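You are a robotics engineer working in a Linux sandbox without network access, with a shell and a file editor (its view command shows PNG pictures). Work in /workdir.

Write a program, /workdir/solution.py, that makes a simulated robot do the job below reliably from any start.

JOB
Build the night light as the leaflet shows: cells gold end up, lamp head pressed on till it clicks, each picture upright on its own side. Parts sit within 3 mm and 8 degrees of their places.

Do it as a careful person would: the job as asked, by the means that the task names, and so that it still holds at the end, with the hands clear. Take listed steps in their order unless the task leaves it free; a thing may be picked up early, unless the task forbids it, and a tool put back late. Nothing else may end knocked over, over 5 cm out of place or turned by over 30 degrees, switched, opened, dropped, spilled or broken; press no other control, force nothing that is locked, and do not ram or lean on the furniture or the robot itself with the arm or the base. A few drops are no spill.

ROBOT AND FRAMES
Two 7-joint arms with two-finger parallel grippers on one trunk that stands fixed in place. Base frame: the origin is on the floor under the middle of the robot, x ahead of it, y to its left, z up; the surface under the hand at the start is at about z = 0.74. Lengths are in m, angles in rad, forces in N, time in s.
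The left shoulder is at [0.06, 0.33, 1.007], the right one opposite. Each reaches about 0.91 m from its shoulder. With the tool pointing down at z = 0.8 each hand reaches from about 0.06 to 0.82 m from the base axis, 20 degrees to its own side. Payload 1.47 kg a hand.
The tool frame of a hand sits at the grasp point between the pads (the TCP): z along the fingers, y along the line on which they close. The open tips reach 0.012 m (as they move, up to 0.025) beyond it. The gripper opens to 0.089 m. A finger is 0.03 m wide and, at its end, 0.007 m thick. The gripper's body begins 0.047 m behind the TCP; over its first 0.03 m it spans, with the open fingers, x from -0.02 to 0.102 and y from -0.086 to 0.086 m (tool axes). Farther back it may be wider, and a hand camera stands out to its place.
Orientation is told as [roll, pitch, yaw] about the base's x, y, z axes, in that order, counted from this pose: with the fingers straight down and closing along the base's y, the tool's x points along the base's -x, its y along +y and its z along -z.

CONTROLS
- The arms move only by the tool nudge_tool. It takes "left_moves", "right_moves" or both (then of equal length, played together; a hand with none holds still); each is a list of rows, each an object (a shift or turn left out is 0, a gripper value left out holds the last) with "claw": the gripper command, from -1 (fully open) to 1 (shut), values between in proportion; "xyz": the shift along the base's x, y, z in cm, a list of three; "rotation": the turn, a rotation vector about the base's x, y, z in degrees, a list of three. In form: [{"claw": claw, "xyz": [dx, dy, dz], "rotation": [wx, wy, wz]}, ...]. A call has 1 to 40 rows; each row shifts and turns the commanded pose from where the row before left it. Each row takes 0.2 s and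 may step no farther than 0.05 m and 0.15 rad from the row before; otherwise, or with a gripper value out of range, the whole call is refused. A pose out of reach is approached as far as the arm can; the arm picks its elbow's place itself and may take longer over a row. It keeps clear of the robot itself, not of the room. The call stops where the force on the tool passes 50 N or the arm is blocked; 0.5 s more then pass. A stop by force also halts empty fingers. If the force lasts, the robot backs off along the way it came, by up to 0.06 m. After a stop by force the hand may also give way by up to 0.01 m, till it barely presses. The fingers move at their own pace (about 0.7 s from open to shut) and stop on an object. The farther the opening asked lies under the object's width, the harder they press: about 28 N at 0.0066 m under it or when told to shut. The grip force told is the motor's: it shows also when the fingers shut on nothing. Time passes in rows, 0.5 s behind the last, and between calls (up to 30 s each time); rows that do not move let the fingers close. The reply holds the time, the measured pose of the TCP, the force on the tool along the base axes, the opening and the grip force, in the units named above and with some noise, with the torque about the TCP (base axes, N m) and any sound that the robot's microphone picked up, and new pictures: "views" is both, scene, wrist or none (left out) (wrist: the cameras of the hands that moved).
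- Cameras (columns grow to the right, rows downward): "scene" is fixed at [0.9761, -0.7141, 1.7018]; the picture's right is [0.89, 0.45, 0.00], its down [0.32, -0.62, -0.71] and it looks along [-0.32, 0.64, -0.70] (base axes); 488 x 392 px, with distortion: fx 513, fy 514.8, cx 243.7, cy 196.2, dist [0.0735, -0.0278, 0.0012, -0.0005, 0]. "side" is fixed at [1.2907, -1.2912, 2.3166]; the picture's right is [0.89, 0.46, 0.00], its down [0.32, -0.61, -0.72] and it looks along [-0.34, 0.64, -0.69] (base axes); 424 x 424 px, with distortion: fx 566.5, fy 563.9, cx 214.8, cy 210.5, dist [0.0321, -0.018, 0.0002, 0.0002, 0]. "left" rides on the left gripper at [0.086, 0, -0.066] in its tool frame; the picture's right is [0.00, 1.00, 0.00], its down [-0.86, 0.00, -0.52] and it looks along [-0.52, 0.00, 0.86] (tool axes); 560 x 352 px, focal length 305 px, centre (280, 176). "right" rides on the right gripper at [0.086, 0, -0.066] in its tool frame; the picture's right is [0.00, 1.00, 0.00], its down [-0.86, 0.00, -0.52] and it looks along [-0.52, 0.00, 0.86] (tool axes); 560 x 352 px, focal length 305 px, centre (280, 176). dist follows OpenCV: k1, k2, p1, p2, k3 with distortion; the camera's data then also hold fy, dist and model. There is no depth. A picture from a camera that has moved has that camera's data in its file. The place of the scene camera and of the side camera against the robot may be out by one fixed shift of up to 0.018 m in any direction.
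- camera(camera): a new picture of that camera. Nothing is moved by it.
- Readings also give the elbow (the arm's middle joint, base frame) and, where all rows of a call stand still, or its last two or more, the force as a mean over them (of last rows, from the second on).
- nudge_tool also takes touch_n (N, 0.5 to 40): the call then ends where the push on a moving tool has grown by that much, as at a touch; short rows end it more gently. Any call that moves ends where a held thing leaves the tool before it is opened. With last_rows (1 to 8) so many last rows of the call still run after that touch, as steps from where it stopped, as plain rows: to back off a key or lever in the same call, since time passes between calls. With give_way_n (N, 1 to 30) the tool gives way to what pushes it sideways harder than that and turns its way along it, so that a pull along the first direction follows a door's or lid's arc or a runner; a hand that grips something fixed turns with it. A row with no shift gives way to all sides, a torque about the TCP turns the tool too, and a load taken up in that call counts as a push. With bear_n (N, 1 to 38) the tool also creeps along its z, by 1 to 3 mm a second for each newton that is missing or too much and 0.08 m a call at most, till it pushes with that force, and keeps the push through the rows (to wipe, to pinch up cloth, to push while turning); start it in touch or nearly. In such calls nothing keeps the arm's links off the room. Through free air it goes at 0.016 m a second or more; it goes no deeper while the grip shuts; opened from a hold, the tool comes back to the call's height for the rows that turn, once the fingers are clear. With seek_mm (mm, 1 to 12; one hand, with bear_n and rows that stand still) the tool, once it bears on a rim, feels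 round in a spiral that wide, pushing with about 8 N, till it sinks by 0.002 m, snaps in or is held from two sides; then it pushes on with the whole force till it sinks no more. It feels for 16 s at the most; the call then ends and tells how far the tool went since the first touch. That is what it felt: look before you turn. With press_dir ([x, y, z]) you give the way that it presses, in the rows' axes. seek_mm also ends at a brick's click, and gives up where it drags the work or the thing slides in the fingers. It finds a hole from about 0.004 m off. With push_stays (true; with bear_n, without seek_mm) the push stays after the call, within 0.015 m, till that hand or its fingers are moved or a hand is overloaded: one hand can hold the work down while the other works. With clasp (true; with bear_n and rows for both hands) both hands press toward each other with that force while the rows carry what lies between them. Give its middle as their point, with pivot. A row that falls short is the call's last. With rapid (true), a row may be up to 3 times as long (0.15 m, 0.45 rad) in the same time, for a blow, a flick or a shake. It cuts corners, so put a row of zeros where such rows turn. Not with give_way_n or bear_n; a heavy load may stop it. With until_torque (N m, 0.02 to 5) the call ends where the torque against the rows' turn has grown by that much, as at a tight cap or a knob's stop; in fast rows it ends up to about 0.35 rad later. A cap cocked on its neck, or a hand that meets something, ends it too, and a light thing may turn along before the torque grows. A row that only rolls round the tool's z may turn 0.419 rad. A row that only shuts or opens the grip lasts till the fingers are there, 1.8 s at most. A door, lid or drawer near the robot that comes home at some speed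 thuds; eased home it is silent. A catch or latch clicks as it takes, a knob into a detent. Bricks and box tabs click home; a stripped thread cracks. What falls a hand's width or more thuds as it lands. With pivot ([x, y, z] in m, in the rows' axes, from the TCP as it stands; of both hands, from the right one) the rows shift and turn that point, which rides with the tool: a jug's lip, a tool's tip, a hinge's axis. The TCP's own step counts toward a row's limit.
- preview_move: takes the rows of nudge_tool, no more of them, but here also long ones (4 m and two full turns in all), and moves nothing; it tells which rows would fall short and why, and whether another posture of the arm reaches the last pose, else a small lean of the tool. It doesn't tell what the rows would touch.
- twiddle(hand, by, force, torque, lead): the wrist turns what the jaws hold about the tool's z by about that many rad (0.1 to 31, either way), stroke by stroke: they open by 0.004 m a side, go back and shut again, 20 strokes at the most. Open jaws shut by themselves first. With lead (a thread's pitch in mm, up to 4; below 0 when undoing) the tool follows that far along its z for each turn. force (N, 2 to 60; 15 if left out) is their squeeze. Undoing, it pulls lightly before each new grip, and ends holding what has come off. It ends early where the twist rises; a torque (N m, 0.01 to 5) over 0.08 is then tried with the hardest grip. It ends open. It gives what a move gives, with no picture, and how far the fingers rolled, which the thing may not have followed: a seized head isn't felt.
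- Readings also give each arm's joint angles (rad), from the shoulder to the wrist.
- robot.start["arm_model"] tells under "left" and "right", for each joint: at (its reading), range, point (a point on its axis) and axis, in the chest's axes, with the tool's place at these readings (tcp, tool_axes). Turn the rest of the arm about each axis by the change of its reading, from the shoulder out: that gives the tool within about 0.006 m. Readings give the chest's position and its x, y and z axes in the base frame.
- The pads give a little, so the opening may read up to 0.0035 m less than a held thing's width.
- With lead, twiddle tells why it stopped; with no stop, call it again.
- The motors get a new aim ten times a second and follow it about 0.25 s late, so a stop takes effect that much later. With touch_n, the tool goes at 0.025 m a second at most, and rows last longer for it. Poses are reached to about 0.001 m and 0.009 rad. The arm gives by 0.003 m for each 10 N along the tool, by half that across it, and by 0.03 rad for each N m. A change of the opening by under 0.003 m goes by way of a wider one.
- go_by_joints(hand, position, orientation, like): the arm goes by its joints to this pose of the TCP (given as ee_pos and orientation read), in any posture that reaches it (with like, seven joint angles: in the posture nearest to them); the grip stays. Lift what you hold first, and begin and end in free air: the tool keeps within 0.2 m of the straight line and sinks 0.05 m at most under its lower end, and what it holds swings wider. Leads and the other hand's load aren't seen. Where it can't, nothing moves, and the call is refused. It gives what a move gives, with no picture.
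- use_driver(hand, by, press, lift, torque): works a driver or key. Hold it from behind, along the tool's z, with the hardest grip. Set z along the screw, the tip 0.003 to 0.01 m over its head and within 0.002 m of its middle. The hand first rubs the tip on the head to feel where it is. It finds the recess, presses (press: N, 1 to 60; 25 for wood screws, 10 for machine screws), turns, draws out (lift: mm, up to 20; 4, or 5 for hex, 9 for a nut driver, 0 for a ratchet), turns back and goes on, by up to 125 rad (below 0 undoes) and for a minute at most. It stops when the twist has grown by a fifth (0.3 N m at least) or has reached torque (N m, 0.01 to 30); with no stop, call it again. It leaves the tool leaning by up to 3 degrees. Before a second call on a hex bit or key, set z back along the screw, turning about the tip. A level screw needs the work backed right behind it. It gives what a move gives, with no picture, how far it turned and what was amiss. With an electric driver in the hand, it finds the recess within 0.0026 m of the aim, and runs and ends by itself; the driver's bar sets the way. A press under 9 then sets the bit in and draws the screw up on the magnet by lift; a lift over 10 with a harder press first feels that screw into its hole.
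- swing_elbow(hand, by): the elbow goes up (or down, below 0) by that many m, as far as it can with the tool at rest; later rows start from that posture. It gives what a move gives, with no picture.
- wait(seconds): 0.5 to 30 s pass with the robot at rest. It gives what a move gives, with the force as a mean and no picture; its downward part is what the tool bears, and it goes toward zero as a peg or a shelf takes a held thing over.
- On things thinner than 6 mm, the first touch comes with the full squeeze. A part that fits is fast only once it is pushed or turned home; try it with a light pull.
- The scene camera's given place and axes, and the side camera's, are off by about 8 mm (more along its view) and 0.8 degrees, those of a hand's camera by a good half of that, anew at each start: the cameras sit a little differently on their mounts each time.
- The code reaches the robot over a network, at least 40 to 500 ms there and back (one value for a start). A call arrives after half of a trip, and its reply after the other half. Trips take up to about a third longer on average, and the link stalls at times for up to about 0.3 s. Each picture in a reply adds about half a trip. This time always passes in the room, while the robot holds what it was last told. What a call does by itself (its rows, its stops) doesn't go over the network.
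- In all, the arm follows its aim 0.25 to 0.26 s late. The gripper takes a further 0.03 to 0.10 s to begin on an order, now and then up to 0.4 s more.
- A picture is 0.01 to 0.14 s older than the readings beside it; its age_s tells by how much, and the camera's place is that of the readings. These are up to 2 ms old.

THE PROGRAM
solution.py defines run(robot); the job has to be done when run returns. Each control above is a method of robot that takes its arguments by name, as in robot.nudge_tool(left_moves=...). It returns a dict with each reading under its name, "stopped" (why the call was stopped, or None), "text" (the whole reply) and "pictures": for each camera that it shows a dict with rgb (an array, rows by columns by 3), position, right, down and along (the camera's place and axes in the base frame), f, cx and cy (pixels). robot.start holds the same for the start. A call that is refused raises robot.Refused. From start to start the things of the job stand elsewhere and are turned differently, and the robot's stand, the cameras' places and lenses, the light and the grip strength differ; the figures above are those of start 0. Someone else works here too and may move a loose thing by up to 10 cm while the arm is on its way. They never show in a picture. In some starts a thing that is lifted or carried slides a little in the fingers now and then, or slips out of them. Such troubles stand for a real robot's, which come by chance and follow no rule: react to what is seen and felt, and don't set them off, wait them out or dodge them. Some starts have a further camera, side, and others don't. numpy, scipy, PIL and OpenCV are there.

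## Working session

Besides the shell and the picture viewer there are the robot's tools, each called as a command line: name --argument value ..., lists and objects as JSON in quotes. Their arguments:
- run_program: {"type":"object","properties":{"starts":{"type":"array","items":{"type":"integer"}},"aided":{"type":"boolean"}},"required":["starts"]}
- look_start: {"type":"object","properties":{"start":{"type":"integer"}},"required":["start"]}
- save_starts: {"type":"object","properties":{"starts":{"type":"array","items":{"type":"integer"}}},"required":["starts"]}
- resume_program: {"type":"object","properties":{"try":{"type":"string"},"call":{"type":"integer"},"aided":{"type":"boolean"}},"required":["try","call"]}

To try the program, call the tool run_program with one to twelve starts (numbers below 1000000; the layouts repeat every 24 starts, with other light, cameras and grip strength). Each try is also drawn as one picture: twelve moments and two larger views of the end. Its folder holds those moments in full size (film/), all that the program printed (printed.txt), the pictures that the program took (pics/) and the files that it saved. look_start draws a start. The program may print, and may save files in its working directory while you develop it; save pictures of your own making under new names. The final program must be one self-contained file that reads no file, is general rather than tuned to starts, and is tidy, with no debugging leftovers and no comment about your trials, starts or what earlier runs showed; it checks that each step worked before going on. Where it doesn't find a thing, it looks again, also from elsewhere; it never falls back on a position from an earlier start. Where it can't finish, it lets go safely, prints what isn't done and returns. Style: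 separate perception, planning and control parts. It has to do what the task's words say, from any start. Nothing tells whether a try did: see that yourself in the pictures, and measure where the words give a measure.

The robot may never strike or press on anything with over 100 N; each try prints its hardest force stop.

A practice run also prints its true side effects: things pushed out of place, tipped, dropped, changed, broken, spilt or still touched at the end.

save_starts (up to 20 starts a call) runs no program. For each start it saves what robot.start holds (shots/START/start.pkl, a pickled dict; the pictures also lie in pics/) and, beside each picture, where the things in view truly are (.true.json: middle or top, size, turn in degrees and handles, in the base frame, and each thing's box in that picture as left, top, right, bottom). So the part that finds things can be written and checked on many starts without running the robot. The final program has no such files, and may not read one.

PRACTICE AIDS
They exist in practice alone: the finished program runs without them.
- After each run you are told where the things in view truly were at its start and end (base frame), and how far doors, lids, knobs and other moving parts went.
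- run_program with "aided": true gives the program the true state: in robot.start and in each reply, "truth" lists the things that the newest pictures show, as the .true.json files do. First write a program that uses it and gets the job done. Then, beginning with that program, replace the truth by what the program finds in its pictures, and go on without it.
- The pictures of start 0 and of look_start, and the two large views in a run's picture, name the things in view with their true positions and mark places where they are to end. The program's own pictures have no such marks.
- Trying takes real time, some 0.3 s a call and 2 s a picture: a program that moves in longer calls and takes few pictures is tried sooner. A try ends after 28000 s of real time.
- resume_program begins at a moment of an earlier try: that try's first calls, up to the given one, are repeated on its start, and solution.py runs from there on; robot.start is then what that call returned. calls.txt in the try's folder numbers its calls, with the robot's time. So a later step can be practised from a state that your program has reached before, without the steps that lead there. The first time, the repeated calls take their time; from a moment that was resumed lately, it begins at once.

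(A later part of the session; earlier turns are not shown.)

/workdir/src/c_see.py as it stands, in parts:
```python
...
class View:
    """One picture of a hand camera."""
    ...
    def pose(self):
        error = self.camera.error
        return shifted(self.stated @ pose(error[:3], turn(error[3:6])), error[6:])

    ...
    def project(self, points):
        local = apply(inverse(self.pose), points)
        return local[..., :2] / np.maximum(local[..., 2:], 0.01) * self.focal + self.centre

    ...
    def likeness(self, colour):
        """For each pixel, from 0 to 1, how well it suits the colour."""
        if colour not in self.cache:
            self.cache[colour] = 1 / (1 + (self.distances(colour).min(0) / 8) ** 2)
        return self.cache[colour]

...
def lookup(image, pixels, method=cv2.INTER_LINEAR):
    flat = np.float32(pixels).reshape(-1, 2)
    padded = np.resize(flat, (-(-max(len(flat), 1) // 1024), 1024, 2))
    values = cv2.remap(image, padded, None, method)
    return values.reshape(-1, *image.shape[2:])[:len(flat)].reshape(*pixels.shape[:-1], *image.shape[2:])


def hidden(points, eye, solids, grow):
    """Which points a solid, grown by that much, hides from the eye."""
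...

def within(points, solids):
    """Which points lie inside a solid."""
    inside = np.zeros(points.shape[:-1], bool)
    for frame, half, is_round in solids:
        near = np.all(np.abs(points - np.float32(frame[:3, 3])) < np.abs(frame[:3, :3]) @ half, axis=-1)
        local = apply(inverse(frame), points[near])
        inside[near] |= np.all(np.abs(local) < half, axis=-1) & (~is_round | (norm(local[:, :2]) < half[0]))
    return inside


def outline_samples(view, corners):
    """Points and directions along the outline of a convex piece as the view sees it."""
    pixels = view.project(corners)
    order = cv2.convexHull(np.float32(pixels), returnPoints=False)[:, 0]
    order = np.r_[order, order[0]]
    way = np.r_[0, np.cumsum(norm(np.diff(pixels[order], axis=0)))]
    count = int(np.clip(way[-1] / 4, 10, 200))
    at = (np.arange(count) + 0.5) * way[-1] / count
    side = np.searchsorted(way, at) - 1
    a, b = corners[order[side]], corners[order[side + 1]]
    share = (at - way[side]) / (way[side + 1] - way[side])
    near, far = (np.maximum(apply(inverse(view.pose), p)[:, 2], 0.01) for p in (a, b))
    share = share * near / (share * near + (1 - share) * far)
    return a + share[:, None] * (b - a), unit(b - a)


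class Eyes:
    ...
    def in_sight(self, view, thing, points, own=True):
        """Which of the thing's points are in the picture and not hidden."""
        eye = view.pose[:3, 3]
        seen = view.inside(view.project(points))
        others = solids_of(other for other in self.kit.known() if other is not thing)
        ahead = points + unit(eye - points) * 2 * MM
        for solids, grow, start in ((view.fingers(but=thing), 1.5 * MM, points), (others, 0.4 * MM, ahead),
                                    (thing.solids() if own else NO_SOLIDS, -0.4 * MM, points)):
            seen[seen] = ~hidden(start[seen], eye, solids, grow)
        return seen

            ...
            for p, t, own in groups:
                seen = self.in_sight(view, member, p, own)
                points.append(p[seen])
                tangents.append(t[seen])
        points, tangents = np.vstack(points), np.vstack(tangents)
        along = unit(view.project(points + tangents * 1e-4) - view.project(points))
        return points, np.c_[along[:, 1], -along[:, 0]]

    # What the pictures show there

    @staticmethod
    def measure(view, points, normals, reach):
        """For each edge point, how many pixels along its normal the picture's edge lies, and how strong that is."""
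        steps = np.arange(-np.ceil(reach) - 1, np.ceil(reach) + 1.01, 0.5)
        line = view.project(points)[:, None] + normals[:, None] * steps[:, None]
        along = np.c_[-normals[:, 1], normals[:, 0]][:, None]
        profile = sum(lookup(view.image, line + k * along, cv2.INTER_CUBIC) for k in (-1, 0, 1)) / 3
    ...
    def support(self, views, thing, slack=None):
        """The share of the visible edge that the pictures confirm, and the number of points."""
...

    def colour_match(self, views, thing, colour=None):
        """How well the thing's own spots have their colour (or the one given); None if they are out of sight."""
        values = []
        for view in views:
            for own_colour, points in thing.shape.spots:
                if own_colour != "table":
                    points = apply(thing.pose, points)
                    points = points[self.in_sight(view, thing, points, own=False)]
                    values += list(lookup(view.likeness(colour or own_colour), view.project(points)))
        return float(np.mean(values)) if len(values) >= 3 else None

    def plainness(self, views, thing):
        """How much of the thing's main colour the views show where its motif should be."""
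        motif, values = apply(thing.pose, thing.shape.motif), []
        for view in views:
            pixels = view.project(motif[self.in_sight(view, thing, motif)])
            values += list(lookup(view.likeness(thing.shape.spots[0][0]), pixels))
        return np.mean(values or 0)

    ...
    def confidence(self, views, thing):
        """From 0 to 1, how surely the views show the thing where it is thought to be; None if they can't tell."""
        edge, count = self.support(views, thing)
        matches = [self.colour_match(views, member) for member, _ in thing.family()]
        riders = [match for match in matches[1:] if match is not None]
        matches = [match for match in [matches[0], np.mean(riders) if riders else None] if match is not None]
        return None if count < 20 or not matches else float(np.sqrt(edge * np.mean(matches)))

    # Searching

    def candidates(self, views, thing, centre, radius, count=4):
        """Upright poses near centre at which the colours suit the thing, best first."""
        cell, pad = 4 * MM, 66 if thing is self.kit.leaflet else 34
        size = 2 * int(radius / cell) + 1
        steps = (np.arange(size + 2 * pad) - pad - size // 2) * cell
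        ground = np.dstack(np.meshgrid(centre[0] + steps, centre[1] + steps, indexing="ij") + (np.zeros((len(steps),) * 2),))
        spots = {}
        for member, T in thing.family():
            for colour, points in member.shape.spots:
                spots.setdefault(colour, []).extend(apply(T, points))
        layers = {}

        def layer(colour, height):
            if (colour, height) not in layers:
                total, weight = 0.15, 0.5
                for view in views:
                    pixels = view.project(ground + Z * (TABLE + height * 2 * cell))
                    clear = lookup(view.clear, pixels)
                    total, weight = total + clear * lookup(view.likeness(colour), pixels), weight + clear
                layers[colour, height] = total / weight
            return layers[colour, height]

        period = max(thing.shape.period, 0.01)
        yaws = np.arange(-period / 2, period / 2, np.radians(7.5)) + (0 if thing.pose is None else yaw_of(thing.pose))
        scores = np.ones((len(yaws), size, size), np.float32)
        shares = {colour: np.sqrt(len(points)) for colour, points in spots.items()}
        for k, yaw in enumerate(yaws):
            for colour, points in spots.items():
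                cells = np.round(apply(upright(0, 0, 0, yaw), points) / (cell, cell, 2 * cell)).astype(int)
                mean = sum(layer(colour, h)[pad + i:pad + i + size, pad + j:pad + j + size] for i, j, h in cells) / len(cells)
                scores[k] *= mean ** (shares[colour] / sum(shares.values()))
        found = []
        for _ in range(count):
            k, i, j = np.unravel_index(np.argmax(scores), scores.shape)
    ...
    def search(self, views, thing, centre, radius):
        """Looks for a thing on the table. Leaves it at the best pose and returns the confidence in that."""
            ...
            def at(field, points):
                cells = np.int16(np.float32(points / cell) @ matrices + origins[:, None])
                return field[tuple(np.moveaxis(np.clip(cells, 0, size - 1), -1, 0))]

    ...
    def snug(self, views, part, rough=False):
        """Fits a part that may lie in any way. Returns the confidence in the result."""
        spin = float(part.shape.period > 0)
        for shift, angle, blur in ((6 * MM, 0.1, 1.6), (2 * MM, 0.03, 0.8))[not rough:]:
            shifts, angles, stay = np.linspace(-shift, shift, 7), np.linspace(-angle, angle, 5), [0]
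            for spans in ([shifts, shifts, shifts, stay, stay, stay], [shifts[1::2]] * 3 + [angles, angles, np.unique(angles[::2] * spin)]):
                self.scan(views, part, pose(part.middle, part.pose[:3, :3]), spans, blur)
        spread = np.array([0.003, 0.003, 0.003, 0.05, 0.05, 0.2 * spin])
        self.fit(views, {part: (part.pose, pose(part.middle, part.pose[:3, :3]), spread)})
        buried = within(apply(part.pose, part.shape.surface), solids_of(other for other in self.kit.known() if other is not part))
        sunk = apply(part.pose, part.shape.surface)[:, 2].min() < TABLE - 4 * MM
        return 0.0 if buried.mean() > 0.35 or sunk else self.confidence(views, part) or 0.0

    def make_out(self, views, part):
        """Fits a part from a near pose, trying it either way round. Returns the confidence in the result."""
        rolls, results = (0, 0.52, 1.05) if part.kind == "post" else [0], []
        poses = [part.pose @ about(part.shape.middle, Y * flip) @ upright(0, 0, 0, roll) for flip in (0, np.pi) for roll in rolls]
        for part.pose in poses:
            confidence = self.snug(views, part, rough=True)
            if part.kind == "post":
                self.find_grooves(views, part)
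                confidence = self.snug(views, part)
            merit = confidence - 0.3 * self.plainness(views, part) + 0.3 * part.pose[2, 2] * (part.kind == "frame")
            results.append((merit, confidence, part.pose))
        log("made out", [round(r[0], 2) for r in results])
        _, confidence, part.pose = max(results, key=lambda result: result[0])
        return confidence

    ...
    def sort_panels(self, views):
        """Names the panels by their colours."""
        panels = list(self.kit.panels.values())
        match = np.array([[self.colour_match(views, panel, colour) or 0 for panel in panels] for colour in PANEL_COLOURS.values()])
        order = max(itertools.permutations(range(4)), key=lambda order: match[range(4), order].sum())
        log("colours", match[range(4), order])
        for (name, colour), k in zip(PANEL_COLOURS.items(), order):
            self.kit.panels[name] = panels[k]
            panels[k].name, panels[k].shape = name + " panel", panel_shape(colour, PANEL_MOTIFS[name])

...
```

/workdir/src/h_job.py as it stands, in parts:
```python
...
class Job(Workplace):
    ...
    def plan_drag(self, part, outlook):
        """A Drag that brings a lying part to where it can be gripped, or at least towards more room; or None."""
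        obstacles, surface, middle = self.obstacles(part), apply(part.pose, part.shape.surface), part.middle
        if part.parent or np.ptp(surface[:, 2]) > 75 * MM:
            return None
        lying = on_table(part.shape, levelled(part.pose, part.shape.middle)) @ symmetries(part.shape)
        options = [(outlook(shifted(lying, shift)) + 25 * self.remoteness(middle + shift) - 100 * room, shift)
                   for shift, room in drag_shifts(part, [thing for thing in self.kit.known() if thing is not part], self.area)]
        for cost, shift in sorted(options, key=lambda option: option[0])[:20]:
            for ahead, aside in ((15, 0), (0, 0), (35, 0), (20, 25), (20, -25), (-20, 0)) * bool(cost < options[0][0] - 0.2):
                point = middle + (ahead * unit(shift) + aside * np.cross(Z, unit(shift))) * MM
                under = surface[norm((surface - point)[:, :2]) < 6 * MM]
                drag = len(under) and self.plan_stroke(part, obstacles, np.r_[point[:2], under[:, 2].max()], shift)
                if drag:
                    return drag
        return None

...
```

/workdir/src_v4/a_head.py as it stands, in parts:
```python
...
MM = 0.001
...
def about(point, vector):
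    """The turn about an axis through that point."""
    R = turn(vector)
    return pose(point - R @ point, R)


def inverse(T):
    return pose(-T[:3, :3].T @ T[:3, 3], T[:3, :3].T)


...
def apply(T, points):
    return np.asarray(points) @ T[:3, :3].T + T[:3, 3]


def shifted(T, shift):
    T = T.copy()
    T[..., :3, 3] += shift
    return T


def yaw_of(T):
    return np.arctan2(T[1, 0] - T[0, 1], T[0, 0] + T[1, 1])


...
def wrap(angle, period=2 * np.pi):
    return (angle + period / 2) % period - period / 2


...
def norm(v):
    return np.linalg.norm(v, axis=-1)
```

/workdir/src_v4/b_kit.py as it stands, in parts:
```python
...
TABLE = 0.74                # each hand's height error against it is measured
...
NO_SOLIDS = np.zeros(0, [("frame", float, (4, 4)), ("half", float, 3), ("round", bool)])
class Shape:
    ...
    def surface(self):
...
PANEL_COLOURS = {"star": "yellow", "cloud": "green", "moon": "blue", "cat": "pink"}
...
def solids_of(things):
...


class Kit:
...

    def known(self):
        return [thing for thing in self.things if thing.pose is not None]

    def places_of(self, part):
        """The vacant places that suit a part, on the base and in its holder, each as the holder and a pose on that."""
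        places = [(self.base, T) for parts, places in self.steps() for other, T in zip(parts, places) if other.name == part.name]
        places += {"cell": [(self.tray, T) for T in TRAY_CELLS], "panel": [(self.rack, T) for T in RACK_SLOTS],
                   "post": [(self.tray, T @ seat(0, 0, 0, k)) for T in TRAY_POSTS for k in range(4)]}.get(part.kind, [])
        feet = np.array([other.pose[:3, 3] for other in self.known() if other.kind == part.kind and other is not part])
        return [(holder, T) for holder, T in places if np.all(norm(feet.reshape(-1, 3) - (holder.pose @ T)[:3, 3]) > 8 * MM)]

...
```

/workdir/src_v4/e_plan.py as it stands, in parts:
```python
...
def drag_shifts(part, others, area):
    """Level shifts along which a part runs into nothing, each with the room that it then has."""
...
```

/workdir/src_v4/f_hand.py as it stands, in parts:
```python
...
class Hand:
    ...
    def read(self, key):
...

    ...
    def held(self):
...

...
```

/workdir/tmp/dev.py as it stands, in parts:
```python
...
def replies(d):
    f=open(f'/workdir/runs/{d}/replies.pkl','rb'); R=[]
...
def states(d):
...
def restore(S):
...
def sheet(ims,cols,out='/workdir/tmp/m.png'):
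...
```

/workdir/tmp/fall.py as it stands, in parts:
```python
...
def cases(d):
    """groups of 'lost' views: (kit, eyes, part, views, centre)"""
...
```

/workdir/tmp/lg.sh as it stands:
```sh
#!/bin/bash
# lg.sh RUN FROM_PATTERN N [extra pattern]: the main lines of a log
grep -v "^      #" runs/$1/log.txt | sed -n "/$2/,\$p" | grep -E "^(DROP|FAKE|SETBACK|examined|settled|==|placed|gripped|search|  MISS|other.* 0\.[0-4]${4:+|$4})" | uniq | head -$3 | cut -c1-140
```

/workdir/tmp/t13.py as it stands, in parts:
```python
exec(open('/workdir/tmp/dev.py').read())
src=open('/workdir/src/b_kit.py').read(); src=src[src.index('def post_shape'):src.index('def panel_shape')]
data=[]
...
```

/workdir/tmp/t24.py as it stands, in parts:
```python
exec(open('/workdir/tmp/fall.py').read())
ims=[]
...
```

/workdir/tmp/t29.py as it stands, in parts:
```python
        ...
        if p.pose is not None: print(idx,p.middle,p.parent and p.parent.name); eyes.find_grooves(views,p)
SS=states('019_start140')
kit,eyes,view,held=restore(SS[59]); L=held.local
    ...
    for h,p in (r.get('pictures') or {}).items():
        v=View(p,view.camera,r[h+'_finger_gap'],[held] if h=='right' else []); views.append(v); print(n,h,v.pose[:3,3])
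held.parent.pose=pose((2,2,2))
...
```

View /workdir/tmp/m.png

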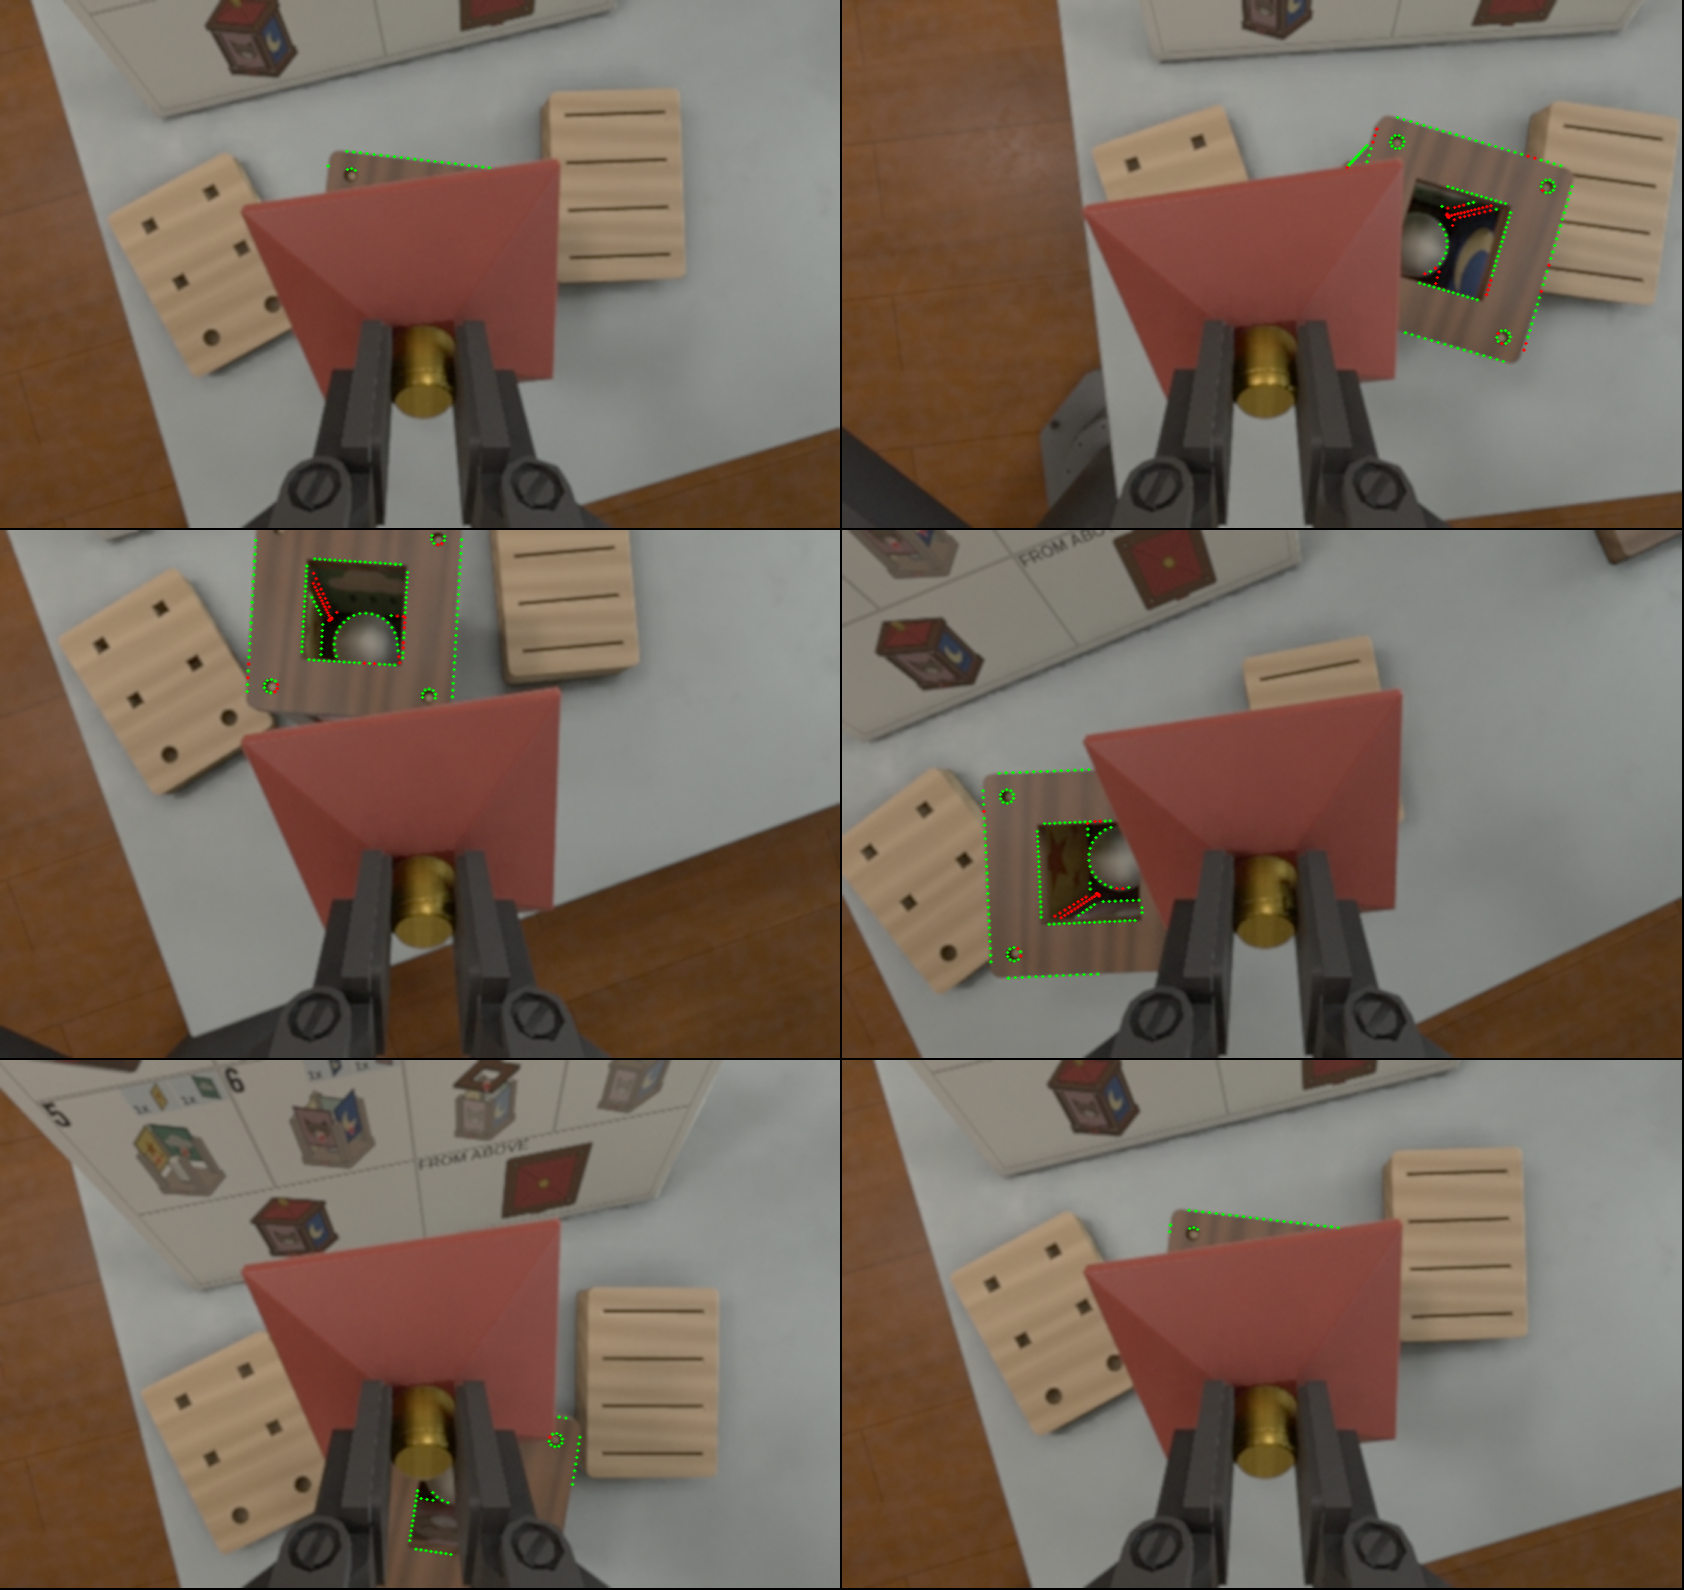

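```bash
cd /workdir && cp src/c_see.py tmp/c_see_old.py && python3 - <<'EOF'
p='src/c_see.py'; s=open(p).read()
old=s[s.index('    def colour_match('):s.index('    def plainness(')]
new='''    def colour_match(self, views, thing, colour=None):
        """For each spot of the thing that is in sight, how well it has its colour (or the one given)."""
        values = []
        for view, (own_colour, points) in itertools.product(views, thing.shape.spots):
            if own_colour != "table":
                points = apply(thing.pose, points)
                points = points[self.in_sight(view, thing, points, own=False)]
                values += list(lookup(view.likeness(colour or own_colour), view.project(points)))
        return values

'''
s=s.replace(old,new)
old=s[s.index('        edge, count = self.support(views, thing)\n        matches'):s.index('    # Searching\n')]
new='''        edge, count = self.support(views, thing)
        matches = [match for member, _ in thing.family() for match in self.colour_match(views, member)]
        return None if count < 20 or len(matches) < 3 else float(np.sqrt(edge * np.mean(matches)))

'''
s=s.replace(old,new)
old='''        spots = {}
        for member, T in thing.family():
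            for colour, points in member.shape.spots:
                spots.setdefault(colour, []).extend(apply(T, points))
        layers = {}
'''
new='''        spots, layers = thing.open_spots(), {}
'''
assert old in s; s=s.replace(old,new)
old=s[s.index('        match = np.array([[self.colour_match'):s.index('        order = max(itertools.perm')]
new='''        match = np.array([[np.mean(self.colour_match(views, panel, colour) or 0) for panel in panels]
                          for colour in PANEL_COLOURS.values()])
'''
s=s.replace(old,new)
s=s.replace("spots, layers = thing.open_spots(), {}","spots, layers = open_spots(thing), {}")
old='''def outline_samples('''
new='''def open_spots(thing):
    """By colour, the spots of a thing and of what rides on it that can be seen from above."""
    spots, family = {}, thing.family()
    for member, T in family:
        others = np.concatenate([NO_SOLIDS] + [other.shape.at(P) for other, P in family if other is not member])
        for colour, points in member.shape.spots:
            if member is thing or colour != "table":
                points = apply(T, points)
                for point in points[~hidden(points, Z, others, 0)]:
                    spots.setdefault(colour, []).append(point)
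    return spots


def outline_samples('''
s=s.replace(old,new,1)
open(p,'w').write(s)
EOF
cat > tmp/t30.py <<'EOF'
"""holder search after a pretended move, on recorded overhead views"""
exec(open('/workdir/tmp/fall.py').read())
if os.environ.get('OLD'): exec(open('/workdir/tmp/c_see_old.py').read())
def log(*a): pass
rng=np.random.default_rng(0)
def test(tag,kit,eyes,views):
    out=[]
    for th in (kit.base,kit.tray,kit.rack):
        true=th.pose; s,n=eyes.support(views,th)
        if n<150 or s<.6 or (th is not kit.base and not th.children and rng.random()<.7): continue
        a=rng.random()*6.28; th.pose=shifted(about(th.middle,Z*rng.uniform(-.3,.3)),.09*np.array([np.cos(a),np.sin(a),0]))@true
        c=eyes.search(views,th,th.middle,.16); e=norm((th.pose-true)[:3,3])*1000; dy=np.degrees(wrap(yaw_of(th.pose)-yaw_of(true)))
        out.append(f"{th.name[:4]}{len(th.children)}:{c:.2f}"+('' if e<3 and abs(dy)<3 else f'(OFF {e:.0f} {dy:.0f})')); th.pose=true
    print(tag,len(views),*out,flush=True)
for d in sys.argv[1:]:
    if d=='140':
        SS=states('019_start140'); R=replies('019_start140'); kit,eyes,view,held=restore(SS[61])
        views=[View(p,view.camera,R[n][2][h+'_finger_gap'],[held]) for n in range(292,304) for h,p in (R[n][2].get('pictures') or {}).items()]
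        held.parent.pose=pose((2,2,2))
        for k in (2,3,4,6): test(d,kit,eyes,views[:k])
        continue
    for kit,eyes,part,views,c,later in cases(d): test(d,kit,eyes,views[:4])
EOF
(timeout 550 python3 tmp/t30.py 140 019_start148 018_start129 018_start132 018_start135 015_start121 015_start123 016_start122 016_start127 > tmp/o1.txt 2>&1 &); OLD=1 timeout 550 python3 tmp/t30.py 140 019_start148 018_start129 018_start132 018_start135 015_start121 015_start123 016_start122 016_start127 > tmp/o2.txt 2>&1; sleep 10; paste -d'|' tmp/o1.txt <(cut -d' ' -f3- tmp/o2.txt)
```

```text
140 2 base12:0.68|base12:0.39(OFF 48 0)
140 3 base12:0.67 post0:0.97|base12:0.18(OFF 83 21) post0:0.97
140 4 base12:0.68 pane0:0.96|base12:0.25(OFF 83 0) pane0:0.96
140 6 base12:0.69|base12:0.20(OFF 74 14)
019_start148 4 base0:0.93 post5:0.80 pane4:0.89|base0:0.93 post5:0.85 pane4:0.84
019_start148 4 base5:0.77 post1:0.65|base5:0.77 post1:0.61
019_start148 4|
019_start148 4|
019_start148 4 pane0:0.87|pane0:0.87
018_start129 4 base7:0.79 post0:0.99(OFF 0 -180) pane3:0.91|base7:0.81 post0:0.99(OFF 0 -180) pane3:0.92
018_start129 4 base7:0.65 post0:0.99 pane2:0.90|base7:0.65 post0:0.99 pane2:0.90
018_start129 4 base8:0.77 post0:0.99 pane2:0.96|base8:0.76 post0:0.99 pane2:0.95
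018_start129 4 post0:0.99 pane1:0.83|post0:0.99 pane1:0.83
018_start129 4 base9:0.65|base9:0.57
018_start129 4 base8:0.65|base8:0.56
018_start129 4 base8:0.68 pane0:0.98|base8:0.60 pane0:0.98
018_start132 4 base7:0.80 post0:0.98 pane3:0.83|base7:0.79 post0:0.98 pane3:0.88
018_start132 4 base8:0.79 post0:0.96(OFF 0 180) pane2:0.91|base8:0.79 post0:0.96(OFF 0 180) pane2:0.92
018_start132 4 base10:0.79 pane0:0.94|base10:0.75 pane0:0.94
018_start132 4 base12:0.23(OFF 103 16) pane0:0.98|base12:0.42(OFF 218 9) pane0:0.98
018_start135 4 base1:0.90 post4:0.86 pane4:0.80|base1:0.86 post4:0.89 pane4:0.77
015_start121 4 base9:0.69 post0:0.96(OFF 0 180) pane1:0.74|base9:0.65 post0:0.96(OFF 0 180) pane1:0.73
015_start121 4 base8:0.68 post0:1.00 pane1:0.75|base8:0.63 post0:1.00 pane1:0.74
015_start121 4 base8:0.69 pane1:0.76|base8:0.60 pane1:0.76
015_start121 4 base8:0.69 pane1:0.80|base8:0.64 pane1:0.79
015_start121 4 base8:0.69 post0:1.00(OFF 0 -180) pane1:0.79|base8:0.64 post0:1.00(OFF 0 -180) pane1:0.78
015_start121 4 base8:0.70|base8:0.65
015_start121 4 base8:0.70|base8:0.65
015_start121 4 base8:0.69 pane0:0.90|base8:0.65 pane0:0.90
015_start123 4 base7:0.69 pane3:0.75|base7:0.69 pane3:0.74
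015_start123 4 base6:0.78 pane3:0.79|base6:0.78 pane3:0.80
015_start123 4 base6:0.73 pane3:0.62|base6:0.73 pane3:0.61
015_start123 2 base6:0.77 pane3:0.91|base6:0.75 pane3:0.91
015_start123 4 base6:0.78 post0:0.99(OFF 0 -180) pane3:0.75|base6:0.78 post0:0.99(OFF 0 -180) pane3:0.76
016_start122 4 base6:0.81 post0:0.99 pane4:0.89|base6:0.83 post0:0.99 pane4:0.88
016_start122 4 base11:0.71|base11:0.61
016_start127 4 base3:0.88 post3:0.81 pane4:0.76|base3:0.89 post3:0.83 pane4:0.79
016_start127 4 base6:0.81 pane4:0.84|base6:0.82 pane4:0.81
016_start127 4 base11:0.73|base11:0.62
016_start127 4 base11:0.61|base11:0.53
|base9:0.59 pane0:0.85
```

```bash
cd /workdir && python3 - <<'EOF'
p='src/c_see.py'; s=open(p).read()
old='''        period = max(thing.shape.period, 0.01)
        yaws = np.arange(-period / 2, period / 2, np.radians(7.5)) + (0 if thing.pose is None else yaw_of(thing.pose))
'''
new='''        period = max(thing.shape.period, 0.01)
        heading, span = (0, period) if thing.pose is None else (yaw_of(thing.pose), min(period, np.pi))
        yaws = heading + np.arange(-span / 2, span / 2, np.radians(7.5))
'''
assert old in s; s=s.replace(old,new); open(p,'w').write(s)
EOF
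for r in 145 147; do grep -B12 -m1 "slipped out" runs/019_start$r/log.txt | cut -c1-220; tmp/lg.sh 019_start$r "slipped out" 30 "follow moon"; done;  tmp/lg.sh 019_start141 "== lamp" 40 "follow lamp|  aim|  down"
```

```text
      #204 r 1r [0 0 0] (0.618)  -> [673.3 -59.7 893.2] F [ 0.2 -0.  -0.2] g 0.0168  t 466.4 
      #205 r 1r [0. 0. 0.]  {'views': 'wrist'} -> [673.4 -59.9 893.1] F [ 0.2 -0.1  0.1] g 0.0168  t 467.4 
follow panel holder [-0.2599  0.157   0.    ] -0.003327 0.9649 315
   shown 42 pick
      #206 r 9r [  0.    0.  -40.1]  {'touch_n': 4} -> [673.3 -59.9 852.6] F [-0.2  1.2  0.6] g 0.0168  t 470.3 
      #207 r 1r [0 0 0] (1)  -> [673.3 -59.8 852.6] F [-0.2  0.2  0. ] g 0.0027  t 471.5 
gripped 0.0027 [  0.09  -0.33 107.59] [  0.     0.   107.97]
      #208 r 7r [-0. -0. 34.]   -> [673.7 -60.1 886. ] F [-0.4  0.2 -0.6] g 0.0027  t 473.7 
      #209 r 1r [0. 0. 0.]  {'views': 'wrist'} -> [673.7 -59.9 886.4] F [-0.  -0.1 -0.6] g 0.0027  t 474.7 
in hand [-0.    0.36 -6.93] [ 0.2395 -0.0139  0.0192] (0.8333 84)
   shown 43 held
      #210 r 4r [ -9.2  -4.  140. ]   -> [ 663.9  -64.9 1024.3] F [-0.5 -0.8 -0.9] g 0 stopped in row 4 (right hand): the held thing left the tool; the comma t 477.5 
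SETBACK the star panel slipped out of the fingers
SETBACK the star panel slipped out of the fingers
SETBACK the right arm fell short: stopped (right hand): the held thing left the tool; the commanded pose is now the measured one
examined star panel 0.833 [ 0.6738 -0.0587  0.8007] [-0.0016 -0.0002  1.    ]
settled panel holder [ 0.6744 -0.0592  0.8005] [-0.  0.  1.]
== star panel right [ 0. -0.  0.] 0.003 base [-0.047  0.     0.02 ] [0. 0. 1.]
gripped 0.0029 [ -0.23  -0.13 108.13] [  0.     0.   107.97]
placed 0.0009155 1 1
== cat panel left [ 0. 12.  0.] 0.003 base [ 0.    -0.047  0.02 ] [0. 0. 1.]
gripped 0.003 [-19.68  -0.04 105.71] [-19.96   0.   105.87]
placed 0.08173 1 1
== moon panel right [ 0. -0.  0.] 0.003 base [0.047 0.    0.02 ] [0. 0. 1.]
gripped 0.0028 [ -0.31  -0.48 108.52] [  0.     0.   107.97]
placed 2.293 1 1
placed 0.5561 0.9133 3
== top frame right [ 0. -0.  0.] 0.031 base [0.   0.   0.13] [0. 0. 1.]
gripped 0.0303 [ -0.17 -45.33  25.83] [  0.   -45.5   25.97]
placed -0.07486 0.8233 1
== roof right [ 0. -0.  0.] 0.0174 base [0.    0.    0.131] [0. 0. 1.]
gripped 0.0181 [ 0.38  0.14 57.87] [ 0.    0.   57.33]
placed 0.9102 0.9341 1
      #242 r 1r [0 0 0] (0.618)  -> [695.  -71.7 893.4] F [0.  0.1 0. ] g 0.0167  t 568.7 
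      #243 r 1r [0. 0. 0.]  {'views': 'wrist'} -> [695.  -71.7 893.4] F [-0.   0.4 -0.1] g 0.0167  t 569.8 
follow panel holder [-0.0611 -0.2429 -0.    ] 0.03889 0.975 225
   shown 52 pick
      #244 r 9r [ -0.   -0.  -40.2]  {'touch_n': 4} -> [695.1 -71.8 853. ] F [ 0.1  0.1 -1.2] g 0.0167  t 572.7 
      #245 r 1r [0 0 0] (1)  -> [695.1 -71.9 853.2] F [0.1 0.  0.1] g 0.0029  t 573.9 
gripped 0.0029 [ -0.59   0.21 107.97] [  0.     0.   107.97]
      #246 r 7r [ 0.  0. 34.]   -> [694.8 -71.2 888.3] F [ 0.5  0.8 -0.5] g 0.0029  t 576.2 
      #247 r 1r [0. 0. 0.]  {'views': 'wrist'} -> [694.8 -71.2 888. ] F [ 0.1  0.1 -0.2] g 0.0029  t 577.2 
in hand [ 0.2762 -0.0991  0.4169] [ 0.0657 -0.0782  0.0818] (0.9928 102)
   shown 53 held
      #248 r 3r [ -9.3  -3.8 100. ]   -> [685.3 -75.3 986.1] F [ 0.1 -0.3 -1.1] g 0  t 579.2 
SETBACK the moon panel slipped out of the fingers
SETBACK the moon panel slipped out of the fingers
SETBACK the right arm fell short: stopped (right hand): the held thing left the tool; the commanded pose is now the measured one
examined moon panel 0 [ 0.7371 -0.039   0.7712] [ 0.8242  0.5662 -0.0062]
settled None [ 0.7371 -0.039   0.7712] [ 0.8242  0.5662 -0.0062]
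examined moon panel 0.5439 [ 0.7288 -0.0526  0.8122] [ 0.3865 -0.5066 -0.7707]
settled None [ 0.7288 -0.0526  0.8122] [ 0.3865 -0.5066 -0.7707]
examined moon panel 0.9487 [ 0.7372 -0.0392  0.7718] [ 0.8225  0.5687 -0.0106]
settled None [ 0.7372 -0.0392  0.7718] [ 0.8225  0.5687 -0.0106]
== drag moon panel right [  -0.   20. -150.] [ 0.7168 -0.051   0.8024] [-0.1386 -0.08    0.    ]
examined moon panel 0.4766 [ 0.6098 -0.1203  0.759 ] [0.8157 0.5467 0.1891]
settled None [ 0.6098 -0.1203  0.759 ] [0.8157 0.5467 0.1891]
examined moon panel 0.941 [ 0.6073 -0.1167  0.7413] [0.8089 0.5879 0.0017]
settled None [ 0.6073 -0.1167  0.7415] [ 0.8089  0.5879 -0.    ]
== moon panel right [ 0. 90. 90.] 0.084 None [ 0.4415 -0.0087  0.7415] [ 0.5   -0.866  0.   ]
follow moon panel [ 0.3321 -0.0584  0.    ] 0.05567 0.8966 212
gripped 0.084 [-55.34   0.16  13.76] [-55.     0.    11.72]
examined moon panel 0.9351 [ 0.4691 -0.056   0.7413] [ 0.5018 -0.8649  0.0063]
settled None [ 0.4691 -0.056   0.7415] [ 0.5018 -0.865  -0.    ]
== moon panel right [  0. -45.  90.] 0.084 base [0.047 0.    0.02 ] [0. 0. 1.]
follow moon panel [-1.42 -0.79  0.  ] -0.05351 0.2645 197
examined moon panel 0.9298 [ 0.5141 -0.1368  0.7415] [ 0.5005 -0.8657  0.0002]
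settled None [ 0.5141 -0.1368  0.7415] [ 0.5005 -0.8657 -0.    ]
SETBACK the moon panel keeps moving
== moon panel right [  0. -45.  90.] 0.084 base [0.047 0.    0.02 ] [0. 0. 1.]
follow moon panel [-0.1983  0.1595  0.    ] 0.01981 0.9403 197
gripped 0.0842 [56.99 -0.72 84.31] [56.48 -0.   82.96]
placed -0.4489 0.7778 1
== top frame right [  0.  -0. 180.] 0.031 base [0.   0.   0.13] [0. 0. 1.]
gripped 0.0292 [ 0.08 45.81 26.86] [ 0.   45.5  25.97]
placed 0.2341 0.8765 1
== lamp right [ 0. -0.  0.] 0.046 base [0.   0.   0.03] [0. 0. 1.]
follow lamp [-6.61 -9.2  -0.  ] -6.107e-13 0.1067 95
examined lamp 0.8657 [ 0.6751 -0.2025  0.7719] [0.0025 0.0021 1.    ]
settled None [ 0.6751 -0.2025  0.7715] [-0. -0.  1.]
SETBACK the lamp keeps moving
== lamp right [ 0. -0.  0.] 0.046 base [0.   0.   0.03] [0. 0. 1.]
follow lamp [0.0692 0.0303 0.    ] -5.089e-14 0.962 98
gripped 0.046 [-0.03 -0.38 48.97] [ 0.    0.   49.63]
  aim [ 0.  0. 49.] [ 0.36  0.41 48.61] [0.0489 0.3734 0.0944]
  down [-0.2542  0.2827  0.0119] 0.3
placed 0.4301 0.9943 1
== post right [ -0.  12. 180.] 0.018 base [ 0.047 -0.047  0.02 ] [0. 0. 1.]
gripped 0.0178 [-18.34   0.38 102.61] [-19.75   0.   102.74]
  aim [ 0.  0. 22.] [-0.08 -0.01 21.85] [-0.3229 -0.0236 -0.2607]
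  down [ 0.3654 -0.4381  0.0598] 0.4
placed 0.7905 0.9468 1
== post left [  0.  -0. -90.] 0.018 base [-0.047  0.047  0.02 ] [0. 0. 1.]
gripped 0.0179 [  0.42  -0.09 104.32] [  0.     0.   104.82]
  aim [ 0.  0. 22.] [-0.01  0.33 22.29] [-0.1465 -0.2577 -0.0048]
  down [-1.52  1.48  0.19] 6.5
placed -0.0725 0.8719 1
== post right [ 0. -0.  0.] 0.018 base [0.047 0.047 0.02 ] [0. 0. 1.]
gripped 0.0178 [ -0.19   0.77 104.45] [  0.     0.   104.82]
  aim [ 0.  0. 22.] [ 0.05  0.13 23.02] [-0.2783  0.0506 -0.1029]
  down [ 0.12  1.25 10.92] -1.4
  MISS
  aim [-0.25 -0.25 22.  ] [-0.76 -0.56 22.37] [ 0.0973 -0.0085 -0.1895]
  down [ 0.6474 -0.2929 -0.2259] -0.2
placed -0.01502 0.8982 1
== post right [  0.  -0. -90.] 0.018 base [-0.047 -0.047  0.02 ] [0. 0. 1.]
gripped 0.0183 [  0.28  -0.22 104.67] [  0.     0.   104.82]
  aim [ 0.  0. 22.] [ 0.21 -0.5  21.89] [-0.0234  0.4157 -0.0732]
  down [ 0.6  -0.4  10.79] -1.2
  MISS
  aim [-0.25  0.25 22.  ] [-0.74  0.42 22.89] [ 0.1962  0.1483 -0.0233]
  down [-0.3151  1.279   0.0928] -0.2
placed 0.08247 0.9494 1
== cloud panel right [ 0. 27. 90.] 0.084 base [0.    0.047 0.02 ] [0. 0. 1.]
gripped 0.0838 [-46.45   0.26  97.92] [-46.31   0.    97.41]
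  aim [  0.   0. 128.] [ -0.27   0.19 128.68] [-0.0212 -0.1103 -0.1708]
```

```bash
cd /workdir && python3 - <<'EOF'
p='src/c_see.py'; s=open(p).read()
old=s[s.index('def within('):s.index('def open_spots(')]
new='''def within(points, solids, depth=0.0):
    """Which points lie more than that deep inside a solid."""
    inside = np.zeros(points.shape[:-1], bool)
    for frame, half, is_round in solids:
        near = np.all(np.abs(points - np.float32(frame[:3, 3])) < np.abs(frame[:3, :3]) @ half, axis=-1)
        local, half = apply(inverse(frame), points[near]), half - depth
        inside[near] |= np.all(np.abs(local) < half, axis=-1) & (~is_round | (norm(local[:, :2]) < half[0]))
    return inside


'''
s=s.replace(old,new)
old=s[s.index('        buried = within(apply(part.pose'):s.index('    def make_out(')]
new='''        surface = apply(part.pose, part.shape.surface)
        buried = within(surface, solids_of(self.kit.known(but=part)), 1.2 * MM).mean() > 0.35
        return 0.0 if buried or surface[:, 2].min() < TABLE - 4 * MM else self.confidence(views, part) or 0.0

'''
s=s.replace(old,new)
s=s.replace("others = solids_of(other for other in self.kit.known() if other is not thing)","others = solids_of(self.kit.known(but=thing))")
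open(p,'w').write(s)
p='src/b_kit.py'; s=open(p).read()
s=s.replace('''    def known(self):
        return [thing for thing in self.things if thing.pose is not None]''','''    def known(self, but=None):
        return [thing for thing in self.things if thing.pose is not None and thing is not but]''')
s=s.replace("for other in self.known() if other.kind == part.kind and other is not part])","for other in self.known(but=part) if other.kind == part.kind])")
open(p,'w').write(s)
p='src/h_job.py'; s=open(p).read()
s=s.replace("drag_shifts(part, [thing for thing in self.kit.known() if thing is not part], self.area)","drag_shifts(part, self.kit.known(but=part), self.area)")
open(p,'w').write(s)
EOF
cat > tmp/t31.py <<'EOF'
exec(open('/workdir/tmp/dev.py').read())
ims=[]
for a in sys.argv[1:]:
    d,name,x,y=a.split(':'); SS=states(d); got=[]
    for i,S in enumerate(SS):
        if S['name']=='examined':
            for n,T,p in S['things']:
                if name in n and T is not None and p is None and norm(apply(T,(0,0,.0545))[:2]-(float(x),float(y)))<.006: got.append(i)
    for i in got[:3]: ims.append(cv2.resize(cv2.imread(glob.glob(f'/workdir/runs/{d}/o{i+1:03d}_*')[0]),(600,377)))
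    while len(ims)%3: ims.append(np.zeros((377,600,3),np.uint8))
sheet(ims,3)
EOF
python3 tmp/t31.py 018_start130:star:0.541:0.072 018_start131:star:0.584:-0.13 018_start133:star:0.581:0.534 018_start134:moon:0.74:0.102
```

```text
(no output)
```

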